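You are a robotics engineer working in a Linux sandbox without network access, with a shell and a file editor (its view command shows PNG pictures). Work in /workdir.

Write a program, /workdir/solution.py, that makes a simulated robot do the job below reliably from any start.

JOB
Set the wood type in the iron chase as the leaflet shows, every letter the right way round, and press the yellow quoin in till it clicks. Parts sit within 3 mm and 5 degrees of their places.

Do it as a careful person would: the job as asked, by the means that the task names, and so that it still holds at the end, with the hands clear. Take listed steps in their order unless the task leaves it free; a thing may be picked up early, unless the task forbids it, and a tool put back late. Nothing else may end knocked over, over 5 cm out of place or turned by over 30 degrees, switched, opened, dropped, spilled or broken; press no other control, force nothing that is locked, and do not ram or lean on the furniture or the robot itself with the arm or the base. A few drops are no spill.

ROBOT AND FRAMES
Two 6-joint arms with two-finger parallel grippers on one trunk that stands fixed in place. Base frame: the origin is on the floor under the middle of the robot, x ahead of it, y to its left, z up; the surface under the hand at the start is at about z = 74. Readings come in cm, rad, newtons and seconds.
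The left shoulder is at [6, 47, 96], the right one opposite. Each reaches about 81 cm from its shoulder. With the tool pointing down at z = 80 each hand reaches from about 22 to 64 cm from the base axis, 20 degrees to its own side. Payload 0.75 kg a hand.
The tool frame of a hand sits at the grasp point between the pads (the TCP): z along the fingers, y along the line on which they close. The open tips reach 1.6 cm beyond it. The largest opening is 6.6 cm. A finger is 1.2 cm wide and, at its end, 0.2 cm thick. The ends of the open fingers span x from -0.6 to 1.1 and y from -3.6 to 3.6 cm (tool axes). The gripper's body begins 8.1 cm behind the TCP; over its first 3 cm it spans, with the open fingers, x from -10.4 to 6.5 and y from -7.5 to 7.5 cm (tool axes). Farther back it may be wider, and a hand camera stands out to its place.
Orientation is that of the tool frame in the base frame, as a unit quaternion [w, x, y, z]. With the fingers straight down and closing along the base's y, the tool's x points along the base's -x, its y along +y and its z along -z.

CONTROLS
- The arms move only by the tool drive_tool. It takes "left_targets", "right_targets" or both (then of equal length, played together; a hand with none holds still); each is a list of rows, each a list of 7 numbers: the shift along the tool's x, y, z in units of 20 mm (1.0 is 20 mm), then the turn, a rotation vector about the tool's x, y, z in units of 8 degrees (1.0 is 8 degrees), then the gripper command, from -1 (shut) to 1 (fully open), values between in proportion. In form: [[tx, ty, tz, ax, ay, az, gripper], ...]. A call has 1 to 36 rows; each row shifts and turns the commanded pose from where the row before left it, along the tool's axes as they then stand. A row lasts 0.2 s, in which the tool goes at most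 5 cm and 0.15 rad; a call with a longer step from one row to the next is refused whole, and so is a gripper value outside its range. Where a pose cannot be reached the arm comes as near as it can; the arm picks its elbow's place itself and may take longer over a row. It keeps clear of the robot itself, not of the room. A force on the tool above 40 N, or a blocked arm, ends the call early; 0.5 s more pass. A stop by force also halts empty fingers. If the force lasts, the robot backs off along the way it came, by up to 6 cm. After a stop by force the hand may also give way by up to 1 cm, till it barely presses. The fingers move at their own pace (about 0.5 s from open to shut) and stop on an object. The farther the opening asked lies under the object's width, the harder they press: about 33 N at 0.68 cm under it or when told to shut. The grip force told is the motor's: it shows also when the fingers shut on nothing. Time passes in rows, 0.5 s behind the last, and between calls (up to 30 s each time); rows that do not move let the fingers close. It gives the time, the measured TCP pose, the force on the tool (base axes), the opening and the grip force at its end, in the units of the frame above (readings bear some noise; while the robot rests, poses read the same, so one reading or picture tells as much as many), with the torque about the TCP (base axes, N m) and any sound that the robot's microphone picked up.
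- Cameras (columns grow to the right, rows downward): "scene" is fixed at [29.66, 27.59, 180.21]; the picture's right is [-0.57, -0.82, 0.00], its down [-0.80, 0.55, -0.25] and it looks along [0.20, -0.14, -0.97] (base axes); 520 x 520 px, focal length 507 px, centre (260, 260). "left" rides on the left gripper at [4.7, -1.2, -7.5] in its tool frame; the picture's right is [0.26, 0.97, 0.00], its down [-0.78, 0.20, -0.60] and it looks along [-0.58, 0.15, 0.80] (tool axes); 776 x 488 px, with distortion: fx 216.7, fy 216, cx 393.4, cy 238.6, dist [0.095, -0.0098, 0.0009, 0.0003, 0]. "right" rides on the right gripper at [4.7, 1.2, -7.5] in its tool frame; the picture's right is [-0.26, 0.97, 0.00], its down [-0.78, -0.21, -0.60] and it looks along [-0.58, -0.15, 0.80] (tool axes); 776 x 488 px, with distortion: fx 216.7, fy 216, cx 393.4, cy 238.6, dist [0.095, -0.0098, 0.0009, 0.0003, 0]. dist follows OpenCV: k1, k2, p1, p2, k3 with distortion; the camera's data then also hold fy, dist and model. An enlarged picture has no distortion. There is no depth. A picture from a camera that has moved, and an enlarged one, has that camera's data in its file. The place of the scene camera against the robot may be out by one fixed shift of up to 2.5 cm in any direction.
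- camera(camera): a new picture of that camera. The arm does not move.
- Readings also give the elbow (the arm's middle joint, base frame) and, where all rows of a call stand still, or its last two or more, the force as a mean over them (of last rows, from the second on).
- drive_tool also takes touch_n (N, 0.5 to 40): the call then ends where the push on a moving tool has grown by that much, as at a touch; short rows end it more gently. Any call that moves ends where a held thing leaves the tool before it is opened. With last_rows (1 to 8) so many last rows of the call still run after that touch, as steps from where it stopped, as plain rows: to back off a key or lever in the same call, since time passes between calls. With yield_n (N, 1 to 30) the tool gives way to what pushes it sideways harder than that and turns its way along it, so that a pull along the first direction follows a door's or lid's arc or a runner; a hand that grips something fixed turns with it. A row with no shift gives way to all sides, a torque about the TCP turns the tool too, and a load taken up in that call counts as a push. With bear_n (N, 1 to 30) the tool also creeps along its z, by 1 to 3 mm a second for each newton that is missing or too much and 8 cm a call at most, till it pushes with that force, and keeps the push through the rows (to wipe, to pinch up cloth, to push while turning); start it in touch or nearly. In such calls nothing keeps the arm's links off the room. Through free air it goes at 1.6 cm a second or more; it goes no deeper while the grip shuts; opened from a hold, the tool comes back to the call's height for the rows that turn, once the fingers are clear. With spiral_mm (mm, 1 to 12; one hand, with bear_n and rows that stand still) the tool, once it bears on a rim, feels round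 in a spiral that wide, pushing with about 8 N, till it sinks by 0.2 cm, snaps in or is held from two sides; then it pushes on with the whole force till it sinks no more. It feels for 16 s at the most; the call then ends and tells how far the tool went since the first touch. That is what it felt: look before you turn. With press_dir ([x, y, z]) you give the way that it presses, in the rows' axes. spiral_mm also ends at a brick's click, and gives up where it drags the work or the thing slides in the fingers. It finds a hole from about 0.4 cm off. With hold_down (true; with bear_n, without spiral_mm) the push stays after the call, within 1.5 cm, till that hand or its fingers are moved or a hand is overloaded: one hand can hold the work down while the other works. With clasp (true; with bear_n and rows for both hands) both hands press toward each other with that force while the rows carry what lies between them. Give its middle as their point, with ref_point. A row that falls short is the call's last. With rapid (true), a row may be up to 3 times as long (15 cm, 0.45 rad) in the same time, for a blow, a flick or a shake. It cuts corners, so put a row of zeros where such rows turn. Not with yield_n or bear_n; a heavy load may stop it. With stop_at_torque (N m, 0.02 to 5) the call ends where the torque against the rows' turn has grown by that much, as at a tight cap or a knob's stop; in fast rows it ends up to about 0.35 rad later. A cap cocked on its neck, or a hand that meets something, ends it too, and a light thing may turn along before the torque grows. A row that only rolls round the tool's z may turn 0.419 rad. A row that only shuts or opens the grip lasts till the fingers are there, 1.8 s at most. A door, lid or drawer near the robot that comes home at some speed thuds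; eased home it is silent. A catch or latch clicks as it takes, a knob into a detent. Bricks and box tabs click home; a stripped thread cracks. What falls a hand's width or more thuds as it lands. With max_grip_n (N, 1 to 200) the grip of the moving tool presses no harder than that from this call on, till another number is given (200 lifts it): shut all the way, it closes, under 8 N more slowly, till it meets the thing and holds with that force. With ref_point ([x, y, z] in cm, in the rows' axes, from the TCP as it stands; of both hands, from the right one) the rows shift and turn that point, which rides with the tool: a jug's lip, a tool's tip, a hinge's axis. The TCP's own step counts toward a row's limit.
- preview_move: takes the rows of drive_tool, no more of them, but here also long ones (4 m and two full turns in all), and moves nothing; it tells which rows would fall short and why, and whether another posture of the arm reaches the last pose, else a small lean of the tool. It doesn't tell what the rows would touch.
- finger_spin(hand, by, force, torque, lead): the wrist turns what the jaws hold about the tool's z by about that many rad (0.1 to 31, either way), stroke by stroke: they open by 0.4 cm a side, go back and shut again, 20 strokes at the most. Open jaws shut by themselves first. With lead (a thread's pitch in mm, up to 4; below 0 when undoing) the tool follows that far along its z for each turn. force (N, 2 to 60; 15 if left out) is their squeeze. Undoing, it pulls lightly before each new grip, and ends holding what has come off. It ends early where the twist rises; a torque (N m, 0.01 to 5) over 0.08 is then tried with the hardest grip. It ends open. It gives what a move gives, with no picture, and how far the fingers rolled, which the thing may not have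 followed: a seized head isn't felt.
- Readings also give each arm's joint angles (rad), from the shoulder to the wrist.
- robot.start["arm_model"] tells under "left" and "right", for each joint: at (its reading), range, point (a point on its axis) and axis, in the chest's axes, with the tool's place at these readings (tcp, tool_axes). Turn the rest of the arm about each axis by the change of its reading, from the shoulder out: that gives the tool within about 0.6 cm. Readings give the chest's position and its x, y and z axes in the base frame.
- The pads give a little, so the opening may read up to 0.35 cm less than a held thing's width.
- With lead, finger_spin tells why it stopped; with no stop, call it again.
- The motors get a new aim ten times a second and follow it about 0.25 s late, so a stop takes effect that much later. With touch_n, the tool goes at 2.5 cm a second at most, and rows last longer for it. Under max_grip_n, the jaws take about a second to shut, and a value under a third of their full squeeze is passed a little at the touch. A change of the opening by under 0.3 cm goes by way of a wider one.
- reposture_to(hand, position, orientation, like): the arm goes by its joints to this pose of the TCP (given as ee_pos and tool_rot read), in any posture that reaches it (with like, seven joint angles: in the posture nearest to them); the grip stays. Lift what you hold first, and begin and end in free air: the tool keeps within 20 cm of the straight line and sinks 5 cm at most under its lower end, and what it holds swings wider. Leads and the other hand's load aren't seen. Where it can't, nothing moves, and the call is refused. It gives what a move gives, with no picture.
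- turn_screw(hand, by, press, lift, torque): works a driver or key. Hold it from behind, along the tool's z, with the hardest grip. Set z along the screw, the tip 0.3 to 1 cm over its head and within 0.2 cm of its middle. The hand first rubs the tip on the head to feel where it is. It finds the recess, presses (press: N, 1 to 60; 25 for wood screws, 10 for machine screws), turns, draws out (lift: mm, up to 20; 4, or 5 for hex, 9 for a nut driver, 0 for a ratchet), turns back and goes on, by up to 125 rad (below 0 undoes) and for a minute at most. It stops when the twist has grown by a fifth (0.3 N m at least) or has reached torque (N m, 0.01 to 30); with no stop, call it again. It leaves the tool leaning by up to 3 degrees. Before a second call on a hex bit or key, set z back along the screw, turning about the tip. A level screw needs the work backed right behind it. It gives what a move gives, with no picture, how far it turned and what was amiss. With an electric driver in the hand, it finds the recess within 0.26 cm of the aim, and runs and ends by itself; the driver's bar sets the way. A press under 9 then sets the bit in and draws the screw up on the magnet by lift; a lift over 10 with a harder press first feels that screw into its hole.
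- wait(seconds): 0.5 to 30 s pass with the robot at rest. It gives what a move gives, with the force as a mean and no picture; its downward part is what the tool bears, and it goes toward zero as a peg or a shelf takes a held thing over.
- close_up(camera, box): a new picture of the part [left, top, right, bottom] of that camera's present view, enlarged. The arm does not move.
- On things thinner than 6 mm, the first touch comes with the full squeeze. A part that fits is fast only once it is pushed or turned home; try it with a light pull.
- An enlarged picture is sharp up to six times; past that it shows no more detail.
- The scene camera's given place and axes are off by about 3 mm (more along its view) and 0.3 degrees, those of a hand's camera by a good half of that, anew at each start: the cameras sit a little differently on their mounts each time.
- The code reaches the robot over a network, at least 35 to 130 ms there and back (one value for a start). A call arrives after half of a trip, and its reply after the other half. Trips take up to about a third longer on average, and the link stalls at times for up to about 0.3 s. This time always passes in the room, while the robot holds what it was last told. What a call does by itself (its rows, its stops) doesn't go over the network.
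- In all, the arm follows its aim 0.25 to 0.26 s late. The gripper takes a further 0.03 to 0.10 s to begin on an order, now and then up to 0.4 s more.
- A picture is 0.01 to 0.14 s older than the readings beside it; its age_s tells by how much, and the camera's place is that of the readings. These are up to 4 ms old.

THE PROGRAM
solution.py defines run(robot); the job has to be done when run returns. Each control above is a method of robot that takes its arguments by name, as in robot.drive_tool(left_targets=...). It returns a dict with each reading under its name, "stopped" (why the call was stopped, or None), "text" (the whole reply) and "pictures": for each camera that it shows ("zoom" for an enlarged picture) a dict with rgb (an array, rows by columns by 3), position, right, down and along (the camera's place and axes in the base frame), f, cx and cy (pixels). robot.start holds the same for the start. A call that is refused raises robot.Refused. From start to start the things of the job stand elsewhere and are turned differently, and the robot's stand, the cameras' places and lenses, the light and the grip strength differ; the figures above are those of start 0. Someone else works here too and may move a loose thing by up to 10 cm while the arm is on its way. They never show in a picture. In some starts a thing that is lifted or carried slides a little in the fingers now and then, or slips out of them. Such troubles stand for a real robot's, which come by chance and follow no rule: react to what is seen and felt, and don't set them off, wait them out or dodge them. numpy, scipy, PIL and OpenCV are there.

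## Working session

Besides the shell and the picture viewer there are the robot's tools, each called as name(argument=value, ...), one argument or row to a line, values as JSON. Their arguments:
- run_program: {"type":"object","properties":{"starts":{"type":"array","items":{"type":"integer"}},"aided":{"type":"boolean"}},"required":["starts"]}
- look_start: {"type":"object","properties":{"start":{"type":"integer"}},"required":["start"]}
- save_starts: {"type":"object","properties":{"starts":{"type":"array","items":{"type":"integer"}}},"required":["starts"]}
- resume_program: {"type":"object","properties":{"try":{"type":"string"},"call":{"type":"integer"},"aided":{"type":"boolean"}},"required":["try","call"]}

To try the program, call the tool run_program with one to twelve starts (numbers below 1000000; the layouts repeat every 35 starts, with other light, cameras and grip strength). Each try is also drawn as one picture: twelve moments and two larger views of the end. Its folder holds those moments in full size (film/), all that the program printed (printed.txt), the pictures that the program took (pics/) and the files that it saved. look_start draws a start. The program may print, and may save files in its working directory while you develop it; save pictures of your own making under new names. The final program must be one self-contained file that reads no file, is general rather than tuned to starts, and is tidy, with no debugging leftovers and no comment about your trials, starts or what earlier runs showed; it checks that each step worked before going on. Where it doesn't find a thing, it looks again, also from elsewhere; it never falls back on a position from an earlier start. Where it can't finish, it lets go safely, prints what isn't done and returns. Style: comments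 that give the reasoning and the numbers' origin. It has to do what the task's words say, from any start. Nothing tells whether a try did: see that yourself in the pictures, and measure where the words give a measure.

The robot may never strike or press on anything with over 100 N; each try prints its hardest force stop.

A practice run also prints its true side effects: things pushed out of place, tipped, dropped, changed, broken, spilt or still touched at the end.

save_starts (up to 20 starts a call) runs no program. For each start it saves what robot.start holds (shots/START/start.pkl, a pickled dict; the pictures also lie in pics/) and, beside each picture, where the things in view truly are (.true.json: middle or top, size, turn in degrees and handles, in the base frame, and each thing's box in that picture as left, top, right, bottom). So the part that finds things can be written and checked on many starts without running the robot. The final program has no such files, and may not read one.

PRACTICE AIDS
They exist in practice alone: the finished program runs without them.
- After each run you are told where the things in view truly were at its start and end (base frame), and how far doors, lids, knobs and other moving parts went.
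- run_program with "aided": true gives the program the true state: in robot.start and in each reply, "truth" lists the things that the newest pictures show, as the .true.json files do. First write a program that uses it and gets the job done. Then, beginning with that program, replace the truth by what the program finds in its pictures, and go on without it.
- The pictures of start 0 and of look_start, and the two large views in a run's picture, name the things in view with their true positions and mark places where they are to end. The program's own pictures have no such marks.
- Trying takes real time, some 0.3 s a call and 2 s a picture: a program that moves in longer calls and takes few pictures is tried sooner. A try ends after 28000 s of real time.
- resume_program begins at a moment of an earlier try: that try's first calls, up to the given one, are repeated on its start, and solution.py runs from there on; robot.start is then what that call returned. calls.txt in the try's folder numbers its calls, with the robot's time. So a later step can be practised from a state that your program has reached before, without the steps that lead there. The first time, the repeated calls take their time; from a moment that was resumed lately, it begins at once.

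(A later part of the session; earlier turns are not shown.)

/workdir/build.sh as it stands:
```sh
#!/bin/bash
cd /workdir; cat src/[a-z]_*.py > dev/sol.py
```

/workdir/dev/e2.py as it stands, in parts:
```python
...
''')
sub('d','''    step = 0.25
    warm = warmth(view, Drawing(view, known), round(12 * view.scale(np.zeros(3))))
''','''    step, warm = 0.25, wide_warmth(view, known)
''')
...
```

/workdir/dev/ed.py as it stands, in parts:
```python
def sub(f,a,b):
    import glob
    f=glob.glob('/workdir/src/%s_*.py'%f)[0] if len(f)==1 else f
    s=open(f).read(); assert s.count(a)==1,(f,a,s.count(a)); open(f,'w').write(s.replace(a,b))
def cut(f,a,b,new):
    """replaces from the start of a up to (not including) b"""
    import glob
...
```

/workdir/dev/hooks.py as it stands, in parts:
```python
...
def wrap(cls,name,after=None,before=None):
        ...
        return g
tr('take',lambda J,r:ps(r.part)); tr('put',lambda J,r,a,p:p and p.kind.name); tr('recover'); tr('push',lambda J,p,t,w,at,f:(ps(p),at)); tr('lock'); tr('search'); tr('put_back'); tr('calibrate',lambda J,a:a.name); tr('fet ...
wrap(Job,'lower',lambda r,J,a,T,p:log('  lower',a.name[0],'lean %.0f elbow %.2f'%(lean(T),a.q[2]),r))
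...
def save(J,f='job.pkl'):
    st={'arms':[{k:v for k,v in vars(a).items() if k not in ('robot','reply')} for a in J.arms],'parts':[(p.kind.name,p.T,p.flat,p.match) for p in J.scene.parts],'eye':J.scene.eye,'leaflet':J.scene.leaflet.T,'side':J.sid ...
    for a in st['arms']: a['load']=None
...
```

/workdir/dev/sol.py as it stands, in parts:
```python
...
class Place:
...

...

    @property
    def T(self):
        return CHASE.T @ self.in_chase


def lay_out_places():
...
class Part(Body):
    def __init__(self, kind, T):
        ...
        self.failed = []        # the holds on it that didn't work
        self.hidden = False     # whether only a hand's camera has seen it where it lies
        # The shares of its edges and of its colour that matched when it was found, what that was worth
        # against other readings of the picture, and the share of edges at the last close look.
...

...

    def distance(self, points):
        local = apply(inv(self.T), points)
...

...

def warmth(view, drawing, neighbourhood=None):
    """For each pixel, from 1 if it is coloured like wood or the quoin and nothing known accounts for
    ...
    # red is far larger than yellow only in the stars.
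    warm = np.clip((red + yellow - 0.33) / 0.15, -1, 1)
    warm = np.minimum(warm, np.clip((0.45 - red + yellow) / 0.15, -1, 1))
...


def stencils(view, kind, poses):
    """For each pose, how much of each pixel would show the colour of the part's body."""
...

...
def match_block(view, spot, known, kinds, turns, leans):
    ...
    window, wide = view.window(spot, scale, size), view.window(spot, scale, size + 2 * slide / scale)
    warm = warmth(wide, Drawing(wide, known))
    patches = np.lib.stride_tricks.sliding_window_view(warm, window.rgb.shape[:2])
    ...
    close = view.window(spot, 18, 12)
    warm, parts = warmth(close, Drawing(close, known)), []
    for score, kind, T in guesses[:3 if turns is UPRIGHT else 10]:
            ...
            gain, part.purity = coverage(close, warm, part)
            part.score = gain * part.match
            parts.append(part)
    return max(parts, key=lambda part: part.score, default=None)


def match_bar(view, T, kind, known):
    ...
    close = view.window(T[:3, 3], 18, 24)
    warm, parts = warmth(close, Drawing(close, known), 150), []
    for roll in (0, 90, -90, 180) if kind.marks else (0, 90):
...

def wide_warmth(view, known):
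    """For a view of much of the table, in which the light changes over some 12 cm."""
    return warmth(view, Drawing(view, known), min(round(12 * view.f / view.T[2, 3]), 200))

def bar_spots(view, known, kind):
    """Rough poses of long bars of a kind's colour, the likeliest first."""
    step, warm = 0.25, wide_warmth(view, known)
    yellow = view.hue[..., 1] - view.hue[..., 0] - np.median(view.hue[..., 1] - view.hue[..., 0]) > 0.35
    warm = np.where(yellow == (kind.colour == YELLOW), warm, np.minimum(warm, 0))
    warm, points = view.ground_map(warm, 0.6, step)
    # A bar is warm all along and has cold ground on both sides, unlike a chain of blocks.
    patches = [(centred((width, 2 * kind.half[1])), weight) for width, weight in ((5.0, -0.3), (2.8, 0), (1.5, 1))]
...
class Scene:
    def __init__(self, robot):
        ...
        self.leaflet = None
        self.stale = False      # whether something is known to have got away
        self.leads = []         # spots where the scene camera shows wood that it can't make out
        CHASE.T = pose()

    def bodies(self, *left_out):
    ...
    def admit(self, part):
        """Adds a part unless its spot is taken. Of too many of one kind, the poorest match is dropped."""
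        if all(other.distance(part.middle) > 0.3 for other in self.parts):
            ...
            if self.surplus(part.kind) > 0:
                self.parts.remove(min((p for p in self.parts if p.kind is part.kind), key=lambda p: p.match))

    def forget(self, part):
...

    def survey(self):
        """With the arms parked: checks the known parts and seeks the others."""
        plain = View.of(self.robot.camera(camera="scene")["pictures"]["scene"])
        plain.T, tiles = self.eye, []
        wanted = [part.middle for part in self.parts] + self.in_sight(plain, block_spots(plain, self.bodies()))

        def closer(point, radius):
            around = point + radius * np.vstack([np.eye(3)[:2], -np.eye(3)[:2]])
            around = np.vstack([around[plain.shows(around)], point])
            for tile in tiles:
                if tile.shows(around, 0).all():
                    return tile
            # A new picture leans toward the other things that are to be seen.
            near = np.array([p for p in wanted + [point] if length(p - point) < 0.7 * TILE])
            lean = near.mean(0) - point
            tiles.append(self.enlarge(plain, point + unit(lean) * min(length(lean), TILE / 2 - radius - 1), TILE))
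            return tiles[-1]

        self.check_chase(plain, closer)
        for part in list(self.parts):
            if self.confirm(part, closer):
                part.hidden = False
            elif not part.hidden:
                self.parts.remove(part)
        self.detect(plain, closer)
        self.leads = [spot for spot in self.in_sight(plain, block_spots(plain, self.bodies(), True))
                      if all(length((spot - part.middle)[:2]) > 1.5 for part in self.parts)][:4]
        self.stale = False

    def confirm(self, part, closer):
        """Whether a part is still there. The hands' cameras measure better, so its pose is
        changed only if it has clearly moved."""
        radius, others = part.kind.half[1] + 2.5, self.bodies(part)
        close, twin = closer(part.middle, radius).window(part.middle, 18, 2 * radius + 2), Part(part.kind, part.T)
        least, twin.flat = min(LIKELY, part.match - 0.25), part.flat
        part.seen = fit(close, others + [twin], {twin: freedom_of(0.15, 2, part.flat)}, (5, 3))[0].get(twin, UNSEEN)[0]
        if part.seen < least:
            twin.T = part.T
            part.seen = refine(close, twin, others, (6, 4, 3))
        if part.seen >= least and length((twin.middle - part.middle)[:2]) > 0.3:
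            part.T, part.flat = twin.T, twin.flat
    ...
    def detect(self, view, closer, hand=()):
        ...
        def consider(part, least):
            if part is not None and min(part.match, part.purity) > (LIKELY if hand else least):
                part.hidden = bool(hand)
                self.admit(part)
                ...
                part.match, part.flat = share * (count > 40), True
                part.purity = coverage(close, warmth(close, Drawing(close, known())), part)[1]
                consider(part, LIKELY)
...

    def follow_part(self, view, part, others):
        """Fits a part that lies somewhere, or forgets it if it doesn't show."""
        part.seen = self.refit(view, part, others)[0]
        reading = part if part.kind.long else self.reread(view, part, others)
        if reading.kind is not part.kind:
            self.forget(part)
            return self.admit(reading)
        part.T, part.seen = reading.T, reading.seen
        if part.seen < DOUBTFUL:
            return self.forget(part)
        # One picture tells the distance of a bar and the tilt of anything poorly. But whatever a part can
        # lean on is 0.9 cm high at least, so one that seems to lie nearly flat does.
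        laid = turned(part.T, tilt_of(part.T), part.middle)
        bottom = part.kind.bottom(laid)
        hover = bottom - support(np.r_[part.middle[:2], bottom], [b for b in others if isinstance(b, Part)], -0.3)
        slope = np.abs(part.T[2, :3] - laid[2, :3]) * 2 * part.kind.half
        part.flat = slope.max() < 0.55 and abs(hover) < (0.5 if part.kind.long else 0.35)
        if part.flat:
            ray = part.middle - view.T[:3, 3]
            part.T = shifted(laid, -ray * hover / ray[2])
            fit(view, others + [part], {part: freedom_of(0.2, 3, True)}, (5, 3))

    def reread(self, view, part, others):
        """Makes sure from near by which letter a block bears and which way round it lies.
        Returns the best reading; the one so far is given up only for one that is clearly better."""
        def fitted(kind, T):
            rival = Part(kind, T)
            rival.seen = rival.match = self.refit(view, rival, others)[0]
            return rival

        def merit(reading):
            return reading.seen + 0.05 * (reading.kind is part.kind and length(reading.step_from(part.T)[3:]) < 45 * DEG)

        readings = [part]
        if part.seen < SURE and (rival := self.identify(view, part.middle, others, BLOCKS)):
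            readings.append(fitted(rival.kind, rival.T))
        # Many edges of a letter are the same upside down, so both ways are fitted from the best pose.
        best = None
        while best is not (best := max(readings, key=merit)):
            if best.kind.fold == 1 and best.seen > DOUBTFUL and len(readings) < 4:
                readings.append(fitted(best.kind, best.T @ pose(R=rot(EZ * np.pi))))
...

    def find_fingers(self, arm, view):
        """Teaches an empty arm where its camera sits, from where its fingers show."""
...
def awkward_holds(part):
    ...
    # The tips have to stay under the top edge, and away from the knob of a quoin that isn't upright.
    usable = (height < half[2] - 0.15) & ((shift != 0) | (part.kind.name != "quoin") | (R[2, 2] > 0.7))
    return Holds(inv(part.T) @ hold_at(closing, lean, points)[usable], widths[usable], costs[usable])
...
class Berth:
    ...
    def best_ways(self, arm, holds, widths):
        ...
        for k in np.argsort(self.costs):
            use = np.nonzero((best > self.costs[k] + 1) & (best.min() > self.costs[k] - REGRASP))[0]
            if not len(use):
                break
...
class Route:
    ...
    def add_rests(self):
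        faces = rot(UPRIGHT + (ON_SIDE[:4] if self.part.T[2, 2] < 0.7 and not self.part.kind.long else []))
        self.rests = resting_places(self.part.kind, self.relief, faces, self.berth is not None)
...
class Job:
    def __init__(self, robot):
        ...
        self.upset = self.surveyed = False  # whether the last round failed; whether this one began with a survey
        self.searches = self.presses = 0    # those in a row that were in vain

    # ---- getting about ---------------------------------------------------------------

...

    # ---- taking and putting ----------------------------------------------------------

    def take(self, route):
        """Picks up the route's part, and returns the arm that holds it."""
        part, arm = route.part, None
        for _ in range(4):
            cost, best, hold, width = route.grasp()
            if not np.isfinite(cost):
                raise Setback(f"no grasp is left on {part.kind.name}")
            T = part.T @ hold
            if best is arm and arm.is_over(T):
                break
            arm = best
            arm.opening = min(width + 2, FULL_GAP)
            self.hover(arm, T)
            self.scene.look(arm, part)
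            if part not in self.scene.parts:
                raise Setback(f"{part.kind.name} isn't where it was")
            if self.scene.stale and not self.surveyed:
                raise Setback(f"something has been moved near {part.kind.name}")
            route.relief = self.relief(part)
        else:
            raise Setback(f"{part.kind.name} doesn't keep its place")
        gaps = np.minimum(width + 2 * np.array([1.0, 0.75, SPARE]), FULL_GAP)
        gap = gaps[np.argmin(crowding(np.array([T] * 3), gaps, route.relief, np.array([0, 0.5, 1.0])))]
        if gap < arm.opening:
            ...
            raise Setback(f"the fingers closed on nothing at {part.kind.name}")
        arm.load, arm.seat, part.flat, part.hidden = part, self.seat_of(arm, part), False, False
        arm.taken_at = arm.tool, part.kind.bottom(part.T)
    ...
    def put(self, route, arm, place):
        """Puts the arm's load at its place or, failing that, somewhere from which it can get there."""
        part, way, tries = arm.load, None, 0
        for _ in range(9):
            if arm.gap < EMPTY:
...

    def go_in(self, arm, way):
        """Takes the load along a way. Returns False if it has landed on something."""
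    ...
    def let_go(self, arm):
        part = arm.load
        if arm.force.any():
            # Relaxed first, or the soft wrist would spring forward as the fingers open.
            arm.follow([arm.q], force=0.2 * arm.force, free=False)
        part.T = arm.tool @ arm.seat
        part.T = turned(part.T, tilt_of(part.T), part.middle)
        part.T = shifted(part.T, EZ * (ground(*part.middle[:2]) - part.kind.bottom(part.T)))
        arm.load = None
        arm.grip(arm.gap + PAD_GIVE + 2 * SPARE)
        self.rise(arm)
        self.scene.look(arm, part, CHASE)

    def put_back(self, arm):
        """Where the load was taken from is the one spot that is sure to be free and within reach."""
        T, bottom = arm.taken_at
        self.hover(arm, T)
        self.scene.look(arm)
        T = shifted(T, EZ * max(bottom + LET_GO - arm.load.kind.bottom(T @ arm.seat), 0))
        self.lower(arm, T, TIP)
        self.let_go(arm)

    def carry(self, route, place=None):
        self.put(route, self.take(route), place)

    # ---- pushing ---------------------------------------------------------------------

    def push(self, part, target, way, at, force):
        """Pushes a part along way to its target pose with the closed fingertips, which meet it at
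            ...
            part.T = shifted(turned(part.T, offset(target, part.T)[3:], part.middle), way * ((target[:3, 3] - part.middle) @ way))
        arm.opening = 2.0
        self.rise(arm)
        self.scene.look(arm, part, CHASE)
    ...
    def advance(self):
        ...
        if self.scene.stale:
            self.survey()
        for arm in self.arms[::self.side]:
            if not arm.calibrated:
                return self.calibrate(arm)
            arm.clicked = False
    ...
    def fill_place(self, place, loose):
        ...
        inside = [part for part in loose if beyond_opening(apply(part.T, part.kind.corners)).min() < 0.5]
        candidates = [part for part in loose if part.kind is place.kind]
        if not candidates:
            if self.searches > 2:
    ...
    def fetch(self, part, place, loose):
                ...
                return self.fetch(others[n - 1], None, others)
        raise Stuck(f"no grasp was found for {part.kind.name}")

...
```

```bash
cd /workdir/dev; cat > t4.py <<'E'
from t2 import *
import hooks
run='026_start52'; J=load(run,365); arm=J.arms[0]
pics=handpics(run,366,460); print([f[-12:] for f,q in pics])
def look(q,gap):
    class R:
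        def close_up(s,camera,box): return {'pictures':{'zoom':q}}
    arm.robot=R(); arm.gap=gap; arm.opening=0; return J.scene.look(arm)
import re
L=[l for l in open(f'/workdir/runs/{run}/log.txt') if re.search(r'look (79|8\d) ',l)]
allp=handpics(run,0,9999); sel=allp[78:89]
part=min(J.scene.parts,key=lambda p:length(p.middle-(-3.8,24,1)))
look(sel[0][1],5.4)
arm.q=joints_for(arm.shoulder,View.of(sel[1][1]).T@inv(arm.mount)); part.T=pose((-4.05,23.79,5.03),part.T[:3,:3]); arm.load=part; arm.seat=inv(arm.tool)@part.T; part.flat=False
place=[pl for pl,p in J.assign() if p is None][0]
for f,q in sel[1:8]:
    look(q,3.27); rel=J.relief(part); B=Berth(place,J.side,rel); h=inv(arm.seat)[None]; w=np.array([3.42])
    for k in np.argsort(B.costs)[:4]:
        first,last=(B.ways[k][n][0]@h for n in (0,-1))
        print('   ',k,B.costs[k],'post',posture(arm,first),posture(arm,last),'hand',handling(arm,last,w,rel),'crowd',crowding(first,w,rel,np.zeros(1)),'roll %.2f'%arm.joints(last[0])[5],arm.is_over(first))
    print(B.best_ways(arm,h,w),arm.seat[:3,3])
E
OMP_NUM_THREADS=1 python3 t4.py 2>&1 | cut -c1-170
```

```text
['368_zoom.png', '370_zoom.png', '375_zoom.png', '378_zoom.png', '387_zoom.png', '393_zoom.png', '401_zoom.png', '403_zoom.png', '410_zoom.png', '412_zoom.png', '417_zoom
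   3 look 1 l ok 0.97/289 0.73/128 ch [ 0.1  -0.1  -0.25] corr 0.01 0.01
   4   seat [ 0.01 -0.   -0.01] [ 0.04 -0.    0.02] y -0.14
   4 look 2 l ok 0.96/286 0.75/97 ch [ 0.1  -0.1  -0.25] corr 0.00 0.00 *(-4.06 23.79 5.04 y38.3 t0.0~) 0.92
    0 0.0 post [0.] [0.] hand [0.8] crowd [0.] roll 0.78 [False]
    1 0.0 post [0.] [0.] hand [inf] crowd [0.] roll -0.78 [False]
    2 0.0 post [0.] [0.] hand [0.] crowd [0.] roll -2.35 [False]
    3 0.0 post [0.] [0.] hand [inf] crowd [0.] roll 2.35 [False]
(array([0.53]), array([0])) [ 0.42 -0.14  1.92]
   4   seat [-0.   -0.    0.01] [ 0.15  0.24 -0.04] y -0.14
   4 look 3 l ok 0.91/173 0.98/323 ch [ 0.1  -0.1  -0.24] corr 0.00 0.00 *(0.65 7.06 4.60 y-0.1 t0.7~) 0.97
    0 0.0 post [-0.8] [-0.8] hand [0.] crowd [0.] roll 0.78 [ True]
    1 0.0 post [0.] [0.] hand [inf] crowd [0.] roll -0.78 [False]
    2 0.0 post [0.] [0.] hand [0.] crowd [0.] roll -2.35 [False]
    3 0.0 post [0.] [0.] hand [inf] crowd [0.] roll 2.36 [False]
(array([-0.27]), array([0])) [ 0.42 -0.14  1.93]
   4   seat [ 0.01  0.02 -0.07] [-2.29  0.51  0.37] y -0.11
   4 look 4 l ok 0.91/184 0.98/326 ch [ 0.11 -0.11 -0.25] corr 0.00 0.00 *(0.94 6.47 4.62 y-0.2 t2.8~) 0.95
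    0 0.0 post [-0.8] [-0.8] hand [2.2] crowd [0.] roll 0.80 [ True]
    1 0.0 post [0.] [0.] hand [inf] crowd [0.] roll -0.77 [False]
    2 0.0 post [0.] [0.] hand [0.] crowd [0.] roll -2.38 [False]
    3 0.0 post [0.] [0.] hand [inf] crowd [0.] roll 2.33 [False]
(array([0.]), array([2])) [ 0.43 -0.11  1.86]
   5   seat [-0.   -0.    0.03] [0.57 0.14 0.15] y -0.12
   5 look 5 l ok 0.92/223 0.97/300 ch [ 0.12 -0.11 -0.27] corr 0.00 0.00 *(0.44 6.91 4.73 y179.6 t0.5~) 0.98
    0 0.0 post [0.] [0.] hand [0.8] crowd [0.] roll 0.80 [False]
    1 0.0 post [0.] [0.] hand [inf] crowd [0.] roll -0.78 [False]
    2 0.0 post [-0.8] [-0.8] hand [-0.8] crowd [0.] roll -2.38 [ True]
    3 0.0 post [0.] [0.] hand [inf] crowd [0.] roll 2.34 [False]
(array([0.53]), array([0])) [ 0.42 -0.12  1.89]
   5   seat [ 0.01  0.01 -0.02] [-0.68 -0.06 -0.16] y -0.11
   5 look 6 l ok 0.87/228 0.98/353 ch [ 0.11 -0.11 -0.27] corr 0.00 0.00 *(0.87 7.05 5.44 y-0.2 t1.3~) 0.94
    0 0.0 post [-0.8] [-0.8] hand [2.2] crowd [0.] roll 0.80 [ True]
    1 0.0 post [0.] [0.] hand [inf] crowd [0.] roll -0.76 [False]
    2 0.0 post [0.] [0.] hand [0.] crowd [0.] roll -2.38 [False]
    3 0.0 post [0.] [0.] hand [inf] crowd [0.] roll 2.33 [False]
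(array([0.]), array([2])) [ 0.43 -0.11  1.87]
   5   seat [-0.01 -0.    0.03] [0.59 0.07 0.25] y -0.11
   5 look 7 l ok 0.92/225 0.98/300 ch [ 0.11 -0.1  -0.29] corr 0.00 0.00 *(0.22 7.28 4.46 y179.3 t0.5~) 0.98
    0 0.0 post [0.] [0.] hand [0.8] crowd [0.] roll 0.80 [False]
    1 0.0 post [0.] [0.] hand [inf] crowd [0.] roll -0.78 [False]
    2 0.0 post [-0.8] [-0.8] hand [-0.8] crowd [0.] roll -2.38 [ True]
    3 0.0 post [0.] [0.] hand [inf] crowd [0.] roll 2.33 [False]
(array([0.53]), array([0])) [ 0.43 -0.11  1.89]
   6   seat [ 0.01  0.   -0.03] [-0.53 -0.01 -0.2 ] y -0.11
   6 look 8 l ok 0.88/216 0.98/345 ch [ 0.11 -0.1  -0.26] corr 0.00 0.00 *(0.91 7.13 5.25 y-0.2 t0.9~) 0.93
    0 0.0 post [-0.8] [-0.8] hand [2.2] crowd [0.] roll 0.80 [ True]
    1 0.0 post [0.] [0.] hand [inf] crowd [0.] roll -0.77 [False]
    2 0.0 post [0.] [0.] hand [0.] crowd [0.] roll -2.39 [False]
    3 0.0 post [0.] [0.] hand [inf] crowd [0.] roll 2.33 [False]
(array([0.]), array([2])) [ 0.44 -0.11  1.86]
```

```bash
cd /workdir/dev; python3 - <<'E'
from ed import *
cut('d','def warmth(','def stencils(','''def likeness(view, drawing, colour, neighbourhood=None):
    """For each pixel, from 1 if it has the colour of a part's body to -1 if it hasn't. Sunlight and
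    shade tint things as much as half the difference between wood and table, so the tint of the bare
    ground nearby is taken off."""
    tint = (view.hue - HUES[drawing.colour])[..., :2]
    bare = np.isin(drawing.colour, (TABLE, MAT, IRON, BED))
    usual = np.median(tint[bare], 0) if bare.any() else np.zeros(2)
    if neighbourhood:
        coded = np.uint8(np.clip(128 + 150 * np.where(bare[..., None], tint, usual), 0, 255))
        usual = (np.dstack([cv2.medianBlur(coded[..., k].copy(), neighbourhood | 1) for k in (0, 1)]) - 128.0) / 150
    red, yellow = np.moveaxis(view.hue[..., :2] - usual, -1, 0)
    # The two add up to 0.45 (in glare) to 0.85 for wood, to 0.3 at most for ink and to less for the ground.
    # Yellow less red is over 0.6 for the quoin, about 0.1 for a strip and far below 0 for a star.
    low, high = {WOOD: (-0.45, np.inf), BROWN: (-0.45, 0.37), YELLOW: (0.37, np.inf)}[colour]
    margin = np.minimum(red + yellow - 0.35, np.minimum(yellow - red - low, high - yellow + red))
    return np.float32(np.clip(margin / 0.12, -1, 1))


def warmth(view, known, colour=WOOD, neighbourhood=None):
    """Likeness to a colour, which counts in a pixel's favour only if nothing known accounts for it."""
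    drawing = Drawing(view, known)
    warm = likeness(view, drawing, colour, neighbourhood)
    explained = cv2.dilate(np.uint8(np.isin(drawing.colour, WARM + (RED, INK))), np.ones((3, 3), np.uint8)) > 0
    return np.float32(np.where(drawing.colour == HAND, 0, np.where(explained, np.minimum(warm, 0), warm)))


def shows_ink(view, part, others):
    """Whether a block that is taken to lie with a bare face up has something dark on that face.
    Its edges alone don't tell: they match those of any block of about its size."""
    if part.upright:
        return False
    drawing, axis = Drawing(view, others + [part]), np.abs(part.T[2, :3]).argmax()
    grid = np.reshape(np.meshgrid(*[np.linspace(-0.8, 0.8, 12)] * 2), (2, -1)).T
    points = apply(part.T, np.insert(grid, axis, np.sign(part.T[2, axis]), 1) * part.kind.half)
    uv = view.pixels(points[view.shows(points)])
    uv = uv[drawing.at(uv)[0] == len(others)]
    # The leanest letter covers a third of its block.
    return len(uv) > 20 and (sample(likeness(view, drawing, WOOD), uv[None]) < 0.3).mean() > 0.18


''')
sub('d','''    def distance(self, points):''','''    @property
    def upright(self):
        return self.T[2, 2] > 0.7

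    def distance(self, points):''')
sub('d','warm = warmth(wide, Drawing(wide, known))','warm = warmth(wide, known)')
sub('d','warm, parts = warmth(close, Drawing(close, known)), []','warm, parts = warmth(close, known), []')
sub('d','''            part.score = gain * part.match
            parts.append(part)
    return max(parts, key=lambda part: part.score, default=None)''','''            part.score = gain * part.match
            if not shows_ink(close, part, known):
                parts.append(part)
    return max(parts, key=lambda part: part.score, default=None)''')
sub('d','warm, parts = warmth(close, Drawing(close, known), 150), []','warm, parts = warmth(close, known, kind.colour, 150), []')
sub('d','''def wide_warmth(view, known):''','''def wide_warmth(view, known, colour):''')
sub('d','''warmth(view, Drawing(view, known), min(''','''warmth(view, known, colour, min(''')
cut('d','''    step, warm = 0.25, wide_warmth(view, known)
    yellow''','''    # A bar is warm''','''    step = 0.25
    warm, points = view.ground_map(wide_warmth(view, known, kind.colour), 0.6, step)
''')
sub('d','step, warm = 0.25, wide_warmth(view, known)','step, warm = 0.25, wide_warmth(view, known, WOOD)')
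sub('g','warmth(close, Drawing(close, known()))','warmth(close, known(), part.kind.colour)')
sub('h','self.part.T[2, 2] < 0.7 and not self.part.kind.long else []','not (self.part.upright or self.part.kind.long) else []')
sub('h','(R[2, 2] > 0.7))','part.upright)')
E
cd ..; ./build.sh; cd dev; time python3 sv.py 031 008
```

```text
031_start103 14/16 found 16 cpu 14 pics 9 low 0.80 missing ['B', 'strip', 'quoin']
     MISS st@(-16.3 21.5 t0)
     MISS B@(-15.3 40.0 t0)
031_start104 16/16 found 19 cpu 16 pics 12 low 0.72 missing []
031_start110 16/16 found 19 cpu 8 pics 12 low 0.84 missing []
031_start114 15/16 found 18 cpu 15 pics 11 low 0.69 missing ['strip']
     MISS st@(-16.3 -21.7 t0)
031_start119 12/16 found 14 cpu 8 pics 9 low 0.84 missing ['E', 'R', 'strip', 'quoin']
     MISS E@(-15.0 -29.7 t0)
     MISS R@(-10.2 -15.8 t0)
     MISS st@(-16.4 -18.0 t0)
     MISS R@(-8.3 -34.1 t17)
031_start134 16/16 found 19 cpu 11 pics 10 low 0.83 missing []
031_start151 16/16 found 19 cpu 13 pics 11 low 0.86 missing []
/031_start58 15/16 found 19 cpu 9 pics 11 low 0.63 missing []
     WRONG D@(-13.2 39.7 t0) D(-13.12 39.88 0.10 y117.7 t0.0) 0.82/0.89
     other T(-6.29 37.88 0.10 y89.6 t0.0) 0.63/0.80
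s/008_start0 16/16 found 19 cpu 10 pics 14 low 0.79 missing []
/008_start15 16/16 found 19 cpu 8 pics 11 low 0.75 missing []
/008_start20 16/16 found 19 cpu 10 pics 11 low 0.80 missing []
/008_start24 16/16 found 19 cpu 10 pics 11 low 0.75 missing []
/008_start26 16/16 found 19 cpu 10 pics 11 low 0.75 missing []
/008_start29 16/16 found 19 cpu 7 pics 11 low 0.75 missing []
s/008_start4 16/16 found 19 cpu 9 pics 12 low 0.80 missing []
s/008_start5 15/16 found 18 cpu 8 pics 13 low 0.78 missing ['B']
     MISS B@(-16.7 26.8 t0)
real	1m28.195s
user	2m51.073s
sys	0m1.180s
```

```bash
cd /workdir/dev; python3 - <<'E'
from ed import *
sub('d','red + yellow - 0.35','red + yellow - 0.33')
sub('d','margin / 0.12','margin / 0.15')
sub('d','uv[None]) < 0.3)','uv[None]) < 0.35)')
E
cd ..; ./build.sh; cd dev; time python3 sv.py 031_start114 031_start58 008_start5 031_start104 008_start4 008_start20
```

```text
031_start114 15/16 found 18 cpu 16 pics 11 low 0.72 missing ['strip']
     MISS st@(-16.3 -21.7 t0)
/031_start58 15/16 found 19 cpu 8 pics 11 low 0.64 missing []
     WRONG D@(-13.2 39.7 t0) D(-13.12 39.88 0.10 y117.7 t0.0) 0.82/0.92
     other T(-6.28 37.88 0.10 y89.6 t0.0) 0.64/0.87
s/008_start5 16/16 found 19 cpu 10 pics 12 low 0.77 missing []
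031_start104 16/16 found 19 cpu 18 pics 12 low 0.72 missing []
s/008_start4 16/16 found 19 cpu 9 pics 12 low 0.80 missing []
/008_start20 16/16 found 19 cpu 9 pics 11 low 0.80 missing []
real	0m38.913s
user	1m13.020s
sys	0m0.712s
```

```bash
cd /workdir/dev; python3 - <<'E'
from ed import *
sub('d','''        self.hidden = False     # whether only a hand's camera has seen it where it lies
''','''        self.by_hand = False    # whether a hand's camera has seen it, which outweighs the scene camera
        self.checked = False    # whether it has had a second look since it was last moved
''')
sub('g','''        """Adds a part unless its spot is taken. Of too many of one kind, the poorest match is dropped."""''',
'''        """Adds a part unless its spot is taken. Of too many of one kind, the least certain is dropped."""''')
sub('g','''                self.parts.remove(min((p for p in self.parts if p.kind is part.kind), key=lambda p: p.match))''',
'''                self.parts.remove(min((p for p in self.parts if p.kind is part.kind),
                                      key=lambda p: p.match + 0.2 * p.by_hand + 0.5 * p.upright))''')
sub('g','''        """With the arms parked: checks the known parts and seeks the others."""''',
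'''        """With the arms parked: checks the known parts and seeks the others. What a hand has seen is
        kept even if it doesn't show, as it may be hidden from here. Returns such parts in the chase."""''')
cut('g','''        for part in list(self.parts):
            if self.confirm''','''        self.detect(plain, closer)''','''        unseen = [part for part in self.parts if not self.confirm(part, closer)]
        self.parts = [part for part in self.parts if part.by_hand or part not in unseen]
''')
sub('g','''        self.stale = False

    def confirm''','''        self.stale = False
        return [part for part in unseen if part in self.parts and beyond_opening(part.middle) < 0]

    def confirm''')
sub('g','part.hidden = bool(hand)','part.by_hand = bool(hand)')
cut('g','    def follow_part(','    def find_fingers(','''    def follow_part(self, view, part, others):
        """Fits a part that lies somewhere, or forgets it if it should show and doesn't."""
        before = part.T
        part.seen, count = self.refit(view, part, others)
        if count < 25:
            part.T = before
            return
        reading = part if part.kind.long else self.reread(view, part, others)
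        reading.match, reading.by_hand = reading.seen, True
        if reading.kind is not part.kind:
            self.forget(part)
            return self.admit(reading)
        part.T, part.seen, part.match, part.by_hand = reading.T, reading.seen, reading.seen, True
        if part.seen < DOUBTFUL:
            return self.forget(part)
        # One picture tells the distance of a bar and the tilt of anything poorly. But whatever a part can
        # lean on is 0.9 cm high at least, so one that seems to lie nearly flat does. And a bar that lay
        # flat before is taken to lie so still, unless that matches clearly worse.
        laid = Part(part.kind, turned(part.T, tilt_of(part.T), part.middle))
        bottom, ray = part.kind.bottom(laid.T), part.middle - view.T[:3, 3]
        hover = bottom - support(np.r_[part.middle[:2], bottom], [b for b in others if isinstance(b, Part)], -0.3)
        slope = np.abs(part.T[2, :3] - laid.T[2, :3]) * 2 * part.kind.half
        nearly = slope.max() < 0.55 and abs(hover) < (0.5 if part.kind.long else 0.35)
        part.flat = nearly or part.flat and part.kind.long
        if part.flat:
            laid.T = shifted(laid.T, -ray * hover / ray[2])
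            share = fit(view, others + [laid], {laid: freedom_of(0.2, 3, True)}, (5, 3))[0].get(laid, UNSEEN)[0]
            part.flat = nearly or share > part.seen - 0.15
            part.T = laid.T if part.flat else part.T

    def reread(self, view, part, others):
        """Makes sure from near by which letter a block bears and which way round it lies.
        Returns the best reading; the one so far is given up only for one that is clearly better."""
        def fitted(kind, T):
            rival = Part(kind, T)
            rival.seen = self.refit(view, rival, others)[0] * (not shows_ink(view, rival, others))
            return rival

        def merit(reading):
            if reading.kind is part.kind:
                return reading.seen + 0.05 * (length(reading.step_from(part.T)[3:]) < 45 * DEG)
            # Without its letter in sight, a block can't be told from the others of about its width.
            return reading.seen - 0.2 * (unit(view.T[:3, 3] - reading.middle) @ reading.T[:3, 2] < 0.25)

        readings = [part]
        part.seen *= not shows_ink(view, part, others)
        if (part.seen < SURE or not part.upright) and (rival := self.identify(view, part.middle, others, BLOCKS)):
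            readings.append(fitted(rival.kind, rival.T))
        # Many edges of a letter are the same upside down, so both ways are fitted from the best pose.
        best = None
        while best is not (best := max(readings, key=merit)):
            if best.kind.fold == 1 and best.seen > DOUBTFUL and len(readings) < 4:
                readings.append(fitted(best.kind, best.T @ pose(R=rot(EZ * np.pi))))
        return best if best.seen > LIKELY else part

''')
sub('g','''        reading.match, reading.by_hand = reading.seen, True
        if reading.kind is not part.kind:
            self.forget(part)
            return self.admit(reading)
        part.T, part.seen, part.match, part.by_hand = reading.T, reading.seen, reading.seen, True
''','''        for each in (part, reading):
            each.T, each.seen, each.match, each.by_hand = reading.T, reading.seen, reading.seen, True
        if reading.kind is not part.kind:
            self.forget(part)
            return self.admit(reading)
''')
sub('h','''            use = np.nonzero((best > self.costs[k] + 1) & (best.min() > self.costs[k] - REGRASP))[0]
''','''            # Among many holds, those that are good enough or hopeless aren't tried further.
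            use = np.nonzero(((best > self.costs[k] + 1) | (len(holds) == 1)) & (best.min() > self.costs[k] - REGRASP))[0]
''')
sub('i','''        self.searches = self.presses = 0    # those in a row that were in vain
''','''        self.searches = self.presses = 0    # those in a row that were in vain
        self.inspections = 0
''')
cut('i','    def survey(self):','    # ---- taking and putting','''    def survey(self):
        self.park()
        self.inspect(self.scene.survey())

    def peek(self, spot, number, *subjects):
        """Looks at a spot with whichever hand gets there best, from a side that changes with number.
        Returns the arm and its view, or None if neither gets near."""
        turns, relief = leaning((5, 25, 45)), self.relief()
        tools = np.concatenate([pose(spot, turns) @ pose(-EZ * distance) for distance in (9, 14, 20)])
        liking = 0.5 * tools[:, :3, 0] @ rot(EZ * 2.4 * number) @ EX + 0.1 * length(tools[:, :3, 3] - spot)
        costs = np.array([crowding(tools, FULL_GAP, relief, posture(arm, tools) + liking) + arm.parked
                          for arm in self.arms])
        which, k = np.unravel_index(costs.argmin(), costs.shape)
        if not np.isfinite(costs.min()):
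            return None
        arm = self.arms[which]
        arm.opening = FULL_GAP
        self.hover(arm, tools[k])
        return arm, self.scene.look(arm, *subjects)[0]

    def inspect(self, parts):
        """Takes a second look, from elsewhere, at parts that don't seem to lie as they should."""
        self.inspections += 1
        while parts:
            near = [part for part in parts if length(part.middle - parts[0].middle) < 5]
            for part in near:
                part.checked, part.flat = True, part.flat or part.kind.long
            self.peek(parts[0].middle, self.inspections, *near)
            parts = [part for part in parts if part not in near and part in self.scene.parts]

    def search(self, whole_table=True):
        """Seeks with the hands' cameras what the scene camera doesn't find: where it shows something
        like wood, in the chase, and then all over the table."""
        spots = self.scene.leads + [apply(CHASE.T, (0, y, 1)) for y in (-4, 4)]
        for k, x in enumerate((-17, -3, 11, 25) if whole_table else ()):
            spots += [np.array([x, y * (-1) ** k, 0.0]) for y in range(-48, 49, 16)]
        for spot in spots:
            if self.scene.missing() and (sight := self.peek(spot, self.searches)):
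                arm, view = sight
                self.scene.detect(view, lambda point, radius: view, arm.bodies())
        self.searches = self.searches + 1 if self.scene.missing() else 0

''')
cut('i','''        part, arm = route.part, None
''','''        gaps = np.minimum(width''','''        part, arm = route.part, None
        # A look may change the plan, but only twice: of two grasps about as good, each can seem the better.
        for _ in range(3):
            cost, best, hold, width = route.grasp()
            if not np.isfinite(cost):
                raise Setback(f"no grasp is left on {part.kind.name}")
            if best is arm and arm.is_over(part.T @ hold):
                break
            arm = best
            arm.opening = min(width + 2, FULL_GAP)
            self.hover(arm, part.T @ hold)
            self.scene.look(arm, part)
            if part not in self.scene.parts:
                raise Setback(f"{part.kind.name} isn't where it was")
            if self.scene.stale and not self.surveyed:
                raise Setback(f"something has been moved near {part.kind.name}")
            route.relief = self.relief(part)
        T = part.T @ hold
        if not arm.is_over(T):
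            raise Setback(f"{part.kind.name} doesn't keep its place")
''')
sub('i','arm.load, arm.seat, part.flat, part.hidden = part, self.seat_of(arm, part), False, False','arm.load, arm.seat, part.flat, part.checked = part, self.seat_of(arm, part), False, False')
cut('i','''        part, way, tries = arm.load, None, 0
''','''    def go_in(''','''        part = arm.load

        def plan(firm):
            if arm.gap < EMPTY:
                raise Setback(f"{part.kind.name} has slipped out")
            route.relief = self.relief(part)
            route.berth = place and Berth(place, self.side, route.relief)
            square = np.abs(arm.seat[1, :3]).max() > np.cos(6 * DEG)
            way = route.way_down(arm, firm and square and part.seen > DOUBTFUL)
            if way is None:
                raise Setback(f"there is nowhere to put {part.kind.name}")
            return way

        for attempt in range(5):
            for looks in range(3):
                way = plan(attempt < 3)
                if (looks or attempt) and arm.is_over(way[0][0] @ inv(arm.seat)):
                    break
                self.hover(arm, way[0][0] @ inv(arm.seat))
                self.scene.look(arm)
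            if self.go_in(arm, way):
                return self.let_go(arm)
            self.rise(arm)
            self.scene.look(arm)
        raise Setback(f"{part.kind.name} can't be put down")

''')
sub('i','''        arm.opening = 2.0
        self.rise(arm)''','''        arm.opening, part.checked = 2.0, False
        self.rise(arm)''')
sub('i','''            self.survey()
        for arm in self.arms[::self.side]:''','''            self.survey()
            if self.scene.stale:
                return
        for arm in self.arms[::self.side]:''')
sub('i','''        candidates = [part for part in loose if part.kind is place.kind]
''','''        if not all(part.checked for part in inside):
            return self.inspect(inside)
        candidates = [part for part in loose if part.kind is place.kind]
''')
sub('i','''        raise Stuck(f"no grasp was found for {part.kind.name}")''','''        if part.checked:
            raise Stuck(f"no grasp was found for {part.kind.name}")
        self.inspect([part])''')
E
cd ..; ./build.sh; python3 dev/names.py | head -40; grep -n "hidden" src/*.py dev/hooks.py
```

```text
shadows a in turn_between
shadows side in prism
shadows a in prism
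shadows a in __init__
shadows name in __init__
undefined self in top
undefined T in top
shadows name in __init__
shadows side in finger_rings
shadows side in build_finger
shadows side in fingers
shadows side in hand_outline
shadows side in clip_loop
shadows a in __init__
shadows a in summit
shadows kind in __init__
shadows kind in stencils
shadows side in genexpr
shadows a in spins
shadows kind in match_block
shadows kind in match_bar
shadows kind in bar_spots
shadows name in __init__
shadows a in send
shadows kind in missing
shadows kind in surplus
shadows kind in detect
shadows kind in fitted
shadows kind in list_holds
shadows side in awkward_holds
shadows kind in resting_places
shadows side in __init__
shadows kind in __init__
shadows kind in way_in
unused globals []
unused methods []
long lines 14
src/g_scene.py:80:        kept even if it doesn't show, as it may be hidden from here. Returns such parts in the chase."""
```

```bash
cd /workdir/dev; python3 - <<'E'
from ed import *
sub('g','''        kept even if it doesn't show, as it may be hidden from here. Returns such parts in the chase."""''','''        kept even if it doesn't show, as it may be hidden from here. Returns such parts."""''')
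sub('g','if part in self.parts and beyond_opening(part.middle) < 0]','if part in self.parts]')
sub('hooks.py',"tr('search');","tr('search'); tr('inspect',lambda J,p:[x.kind.name for x in p]);")
sub('hooks.py',"""'parts':[(p.kind.name,p.T,p.flat,p.match) for""","""'parts':[(p.kind.name,p.T,p.flat,p.match) for""")
E
cat > x2.py <<'E'
from hooks import *
import random
wrap(Scene,'reread',lambda r,S,v,p,o:r is not p and log('REREAD',ps(p),p.seen,'->',ps(r),r.seen))
def final(J):
    log('FINAL',' '.join('%s%s'%(pl.kind.name[:2],'-' if p is None else '(%.2f %.2f %.1f)'%(*p.step_from(pl.T)[:2],p.step_from(pl.T)[5]/DEG)) for pl,p in J.assign()))
    print('calls',CALLS[0],'rounds',RN[0],'cpu %.0f'%time.process_time(),'chase',np.r_[CHASE.T[:2,3],rotvec(CHASE.T[:3,:3])[2]/DEG],[e for e in EVENTS if 'heard' in e])
wrap(Job,'report',lambda r,J:final(J))
RN=[0]; wrap(Job,'advance',before=lambda J:RN.__setitem__(0,RN[0]+1))
def inject(seed,n):
    rnd=random.Random(seed); when=set(rnd.sample(range(1,20),n)); count=[0]; follow=Arm.follow; take=Job.take; armed=[False]
    def take2(J,r):
        a=take(J,r); count[0]+=1; armed[0]=count[0] in when; return a
    def follow2(a,path,*k,**kw):
        if armed[0] and a.load is not None and len(path)>4:
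            armed[0]=False; cut=len(path) if rnd.random()<.4 else rnd.randint(len(path)//3,len(path))
            follow(a,path[:cut]); a.bodies(); log('INJECT drop',ps(a.load)); a.grip(a.gap+1); a.grip(0); raise Setback('injected drop of '+a.load.kind.name)
        return follow(a,path,*k,**kw)
    Job.take=take2; Arm.follow=follow2
def run(robot):
    cfg=json.load(open('/workdir/dev/cfg.json')); sol.ROUNDS=cfg.get('n',70); s=int(os.getcwd().split('start')[-1])
    if s in cfg.get('drop',[]): inject(s,cfg.get('drops',3))
    sol.run(Counting(robot))
E
echo x2 > which; echo '{"n":60,"drop":[160,161,162,163],"drops":4}' > cfg.json; cd ..; ./build.sh
```

```text
(no output)
```

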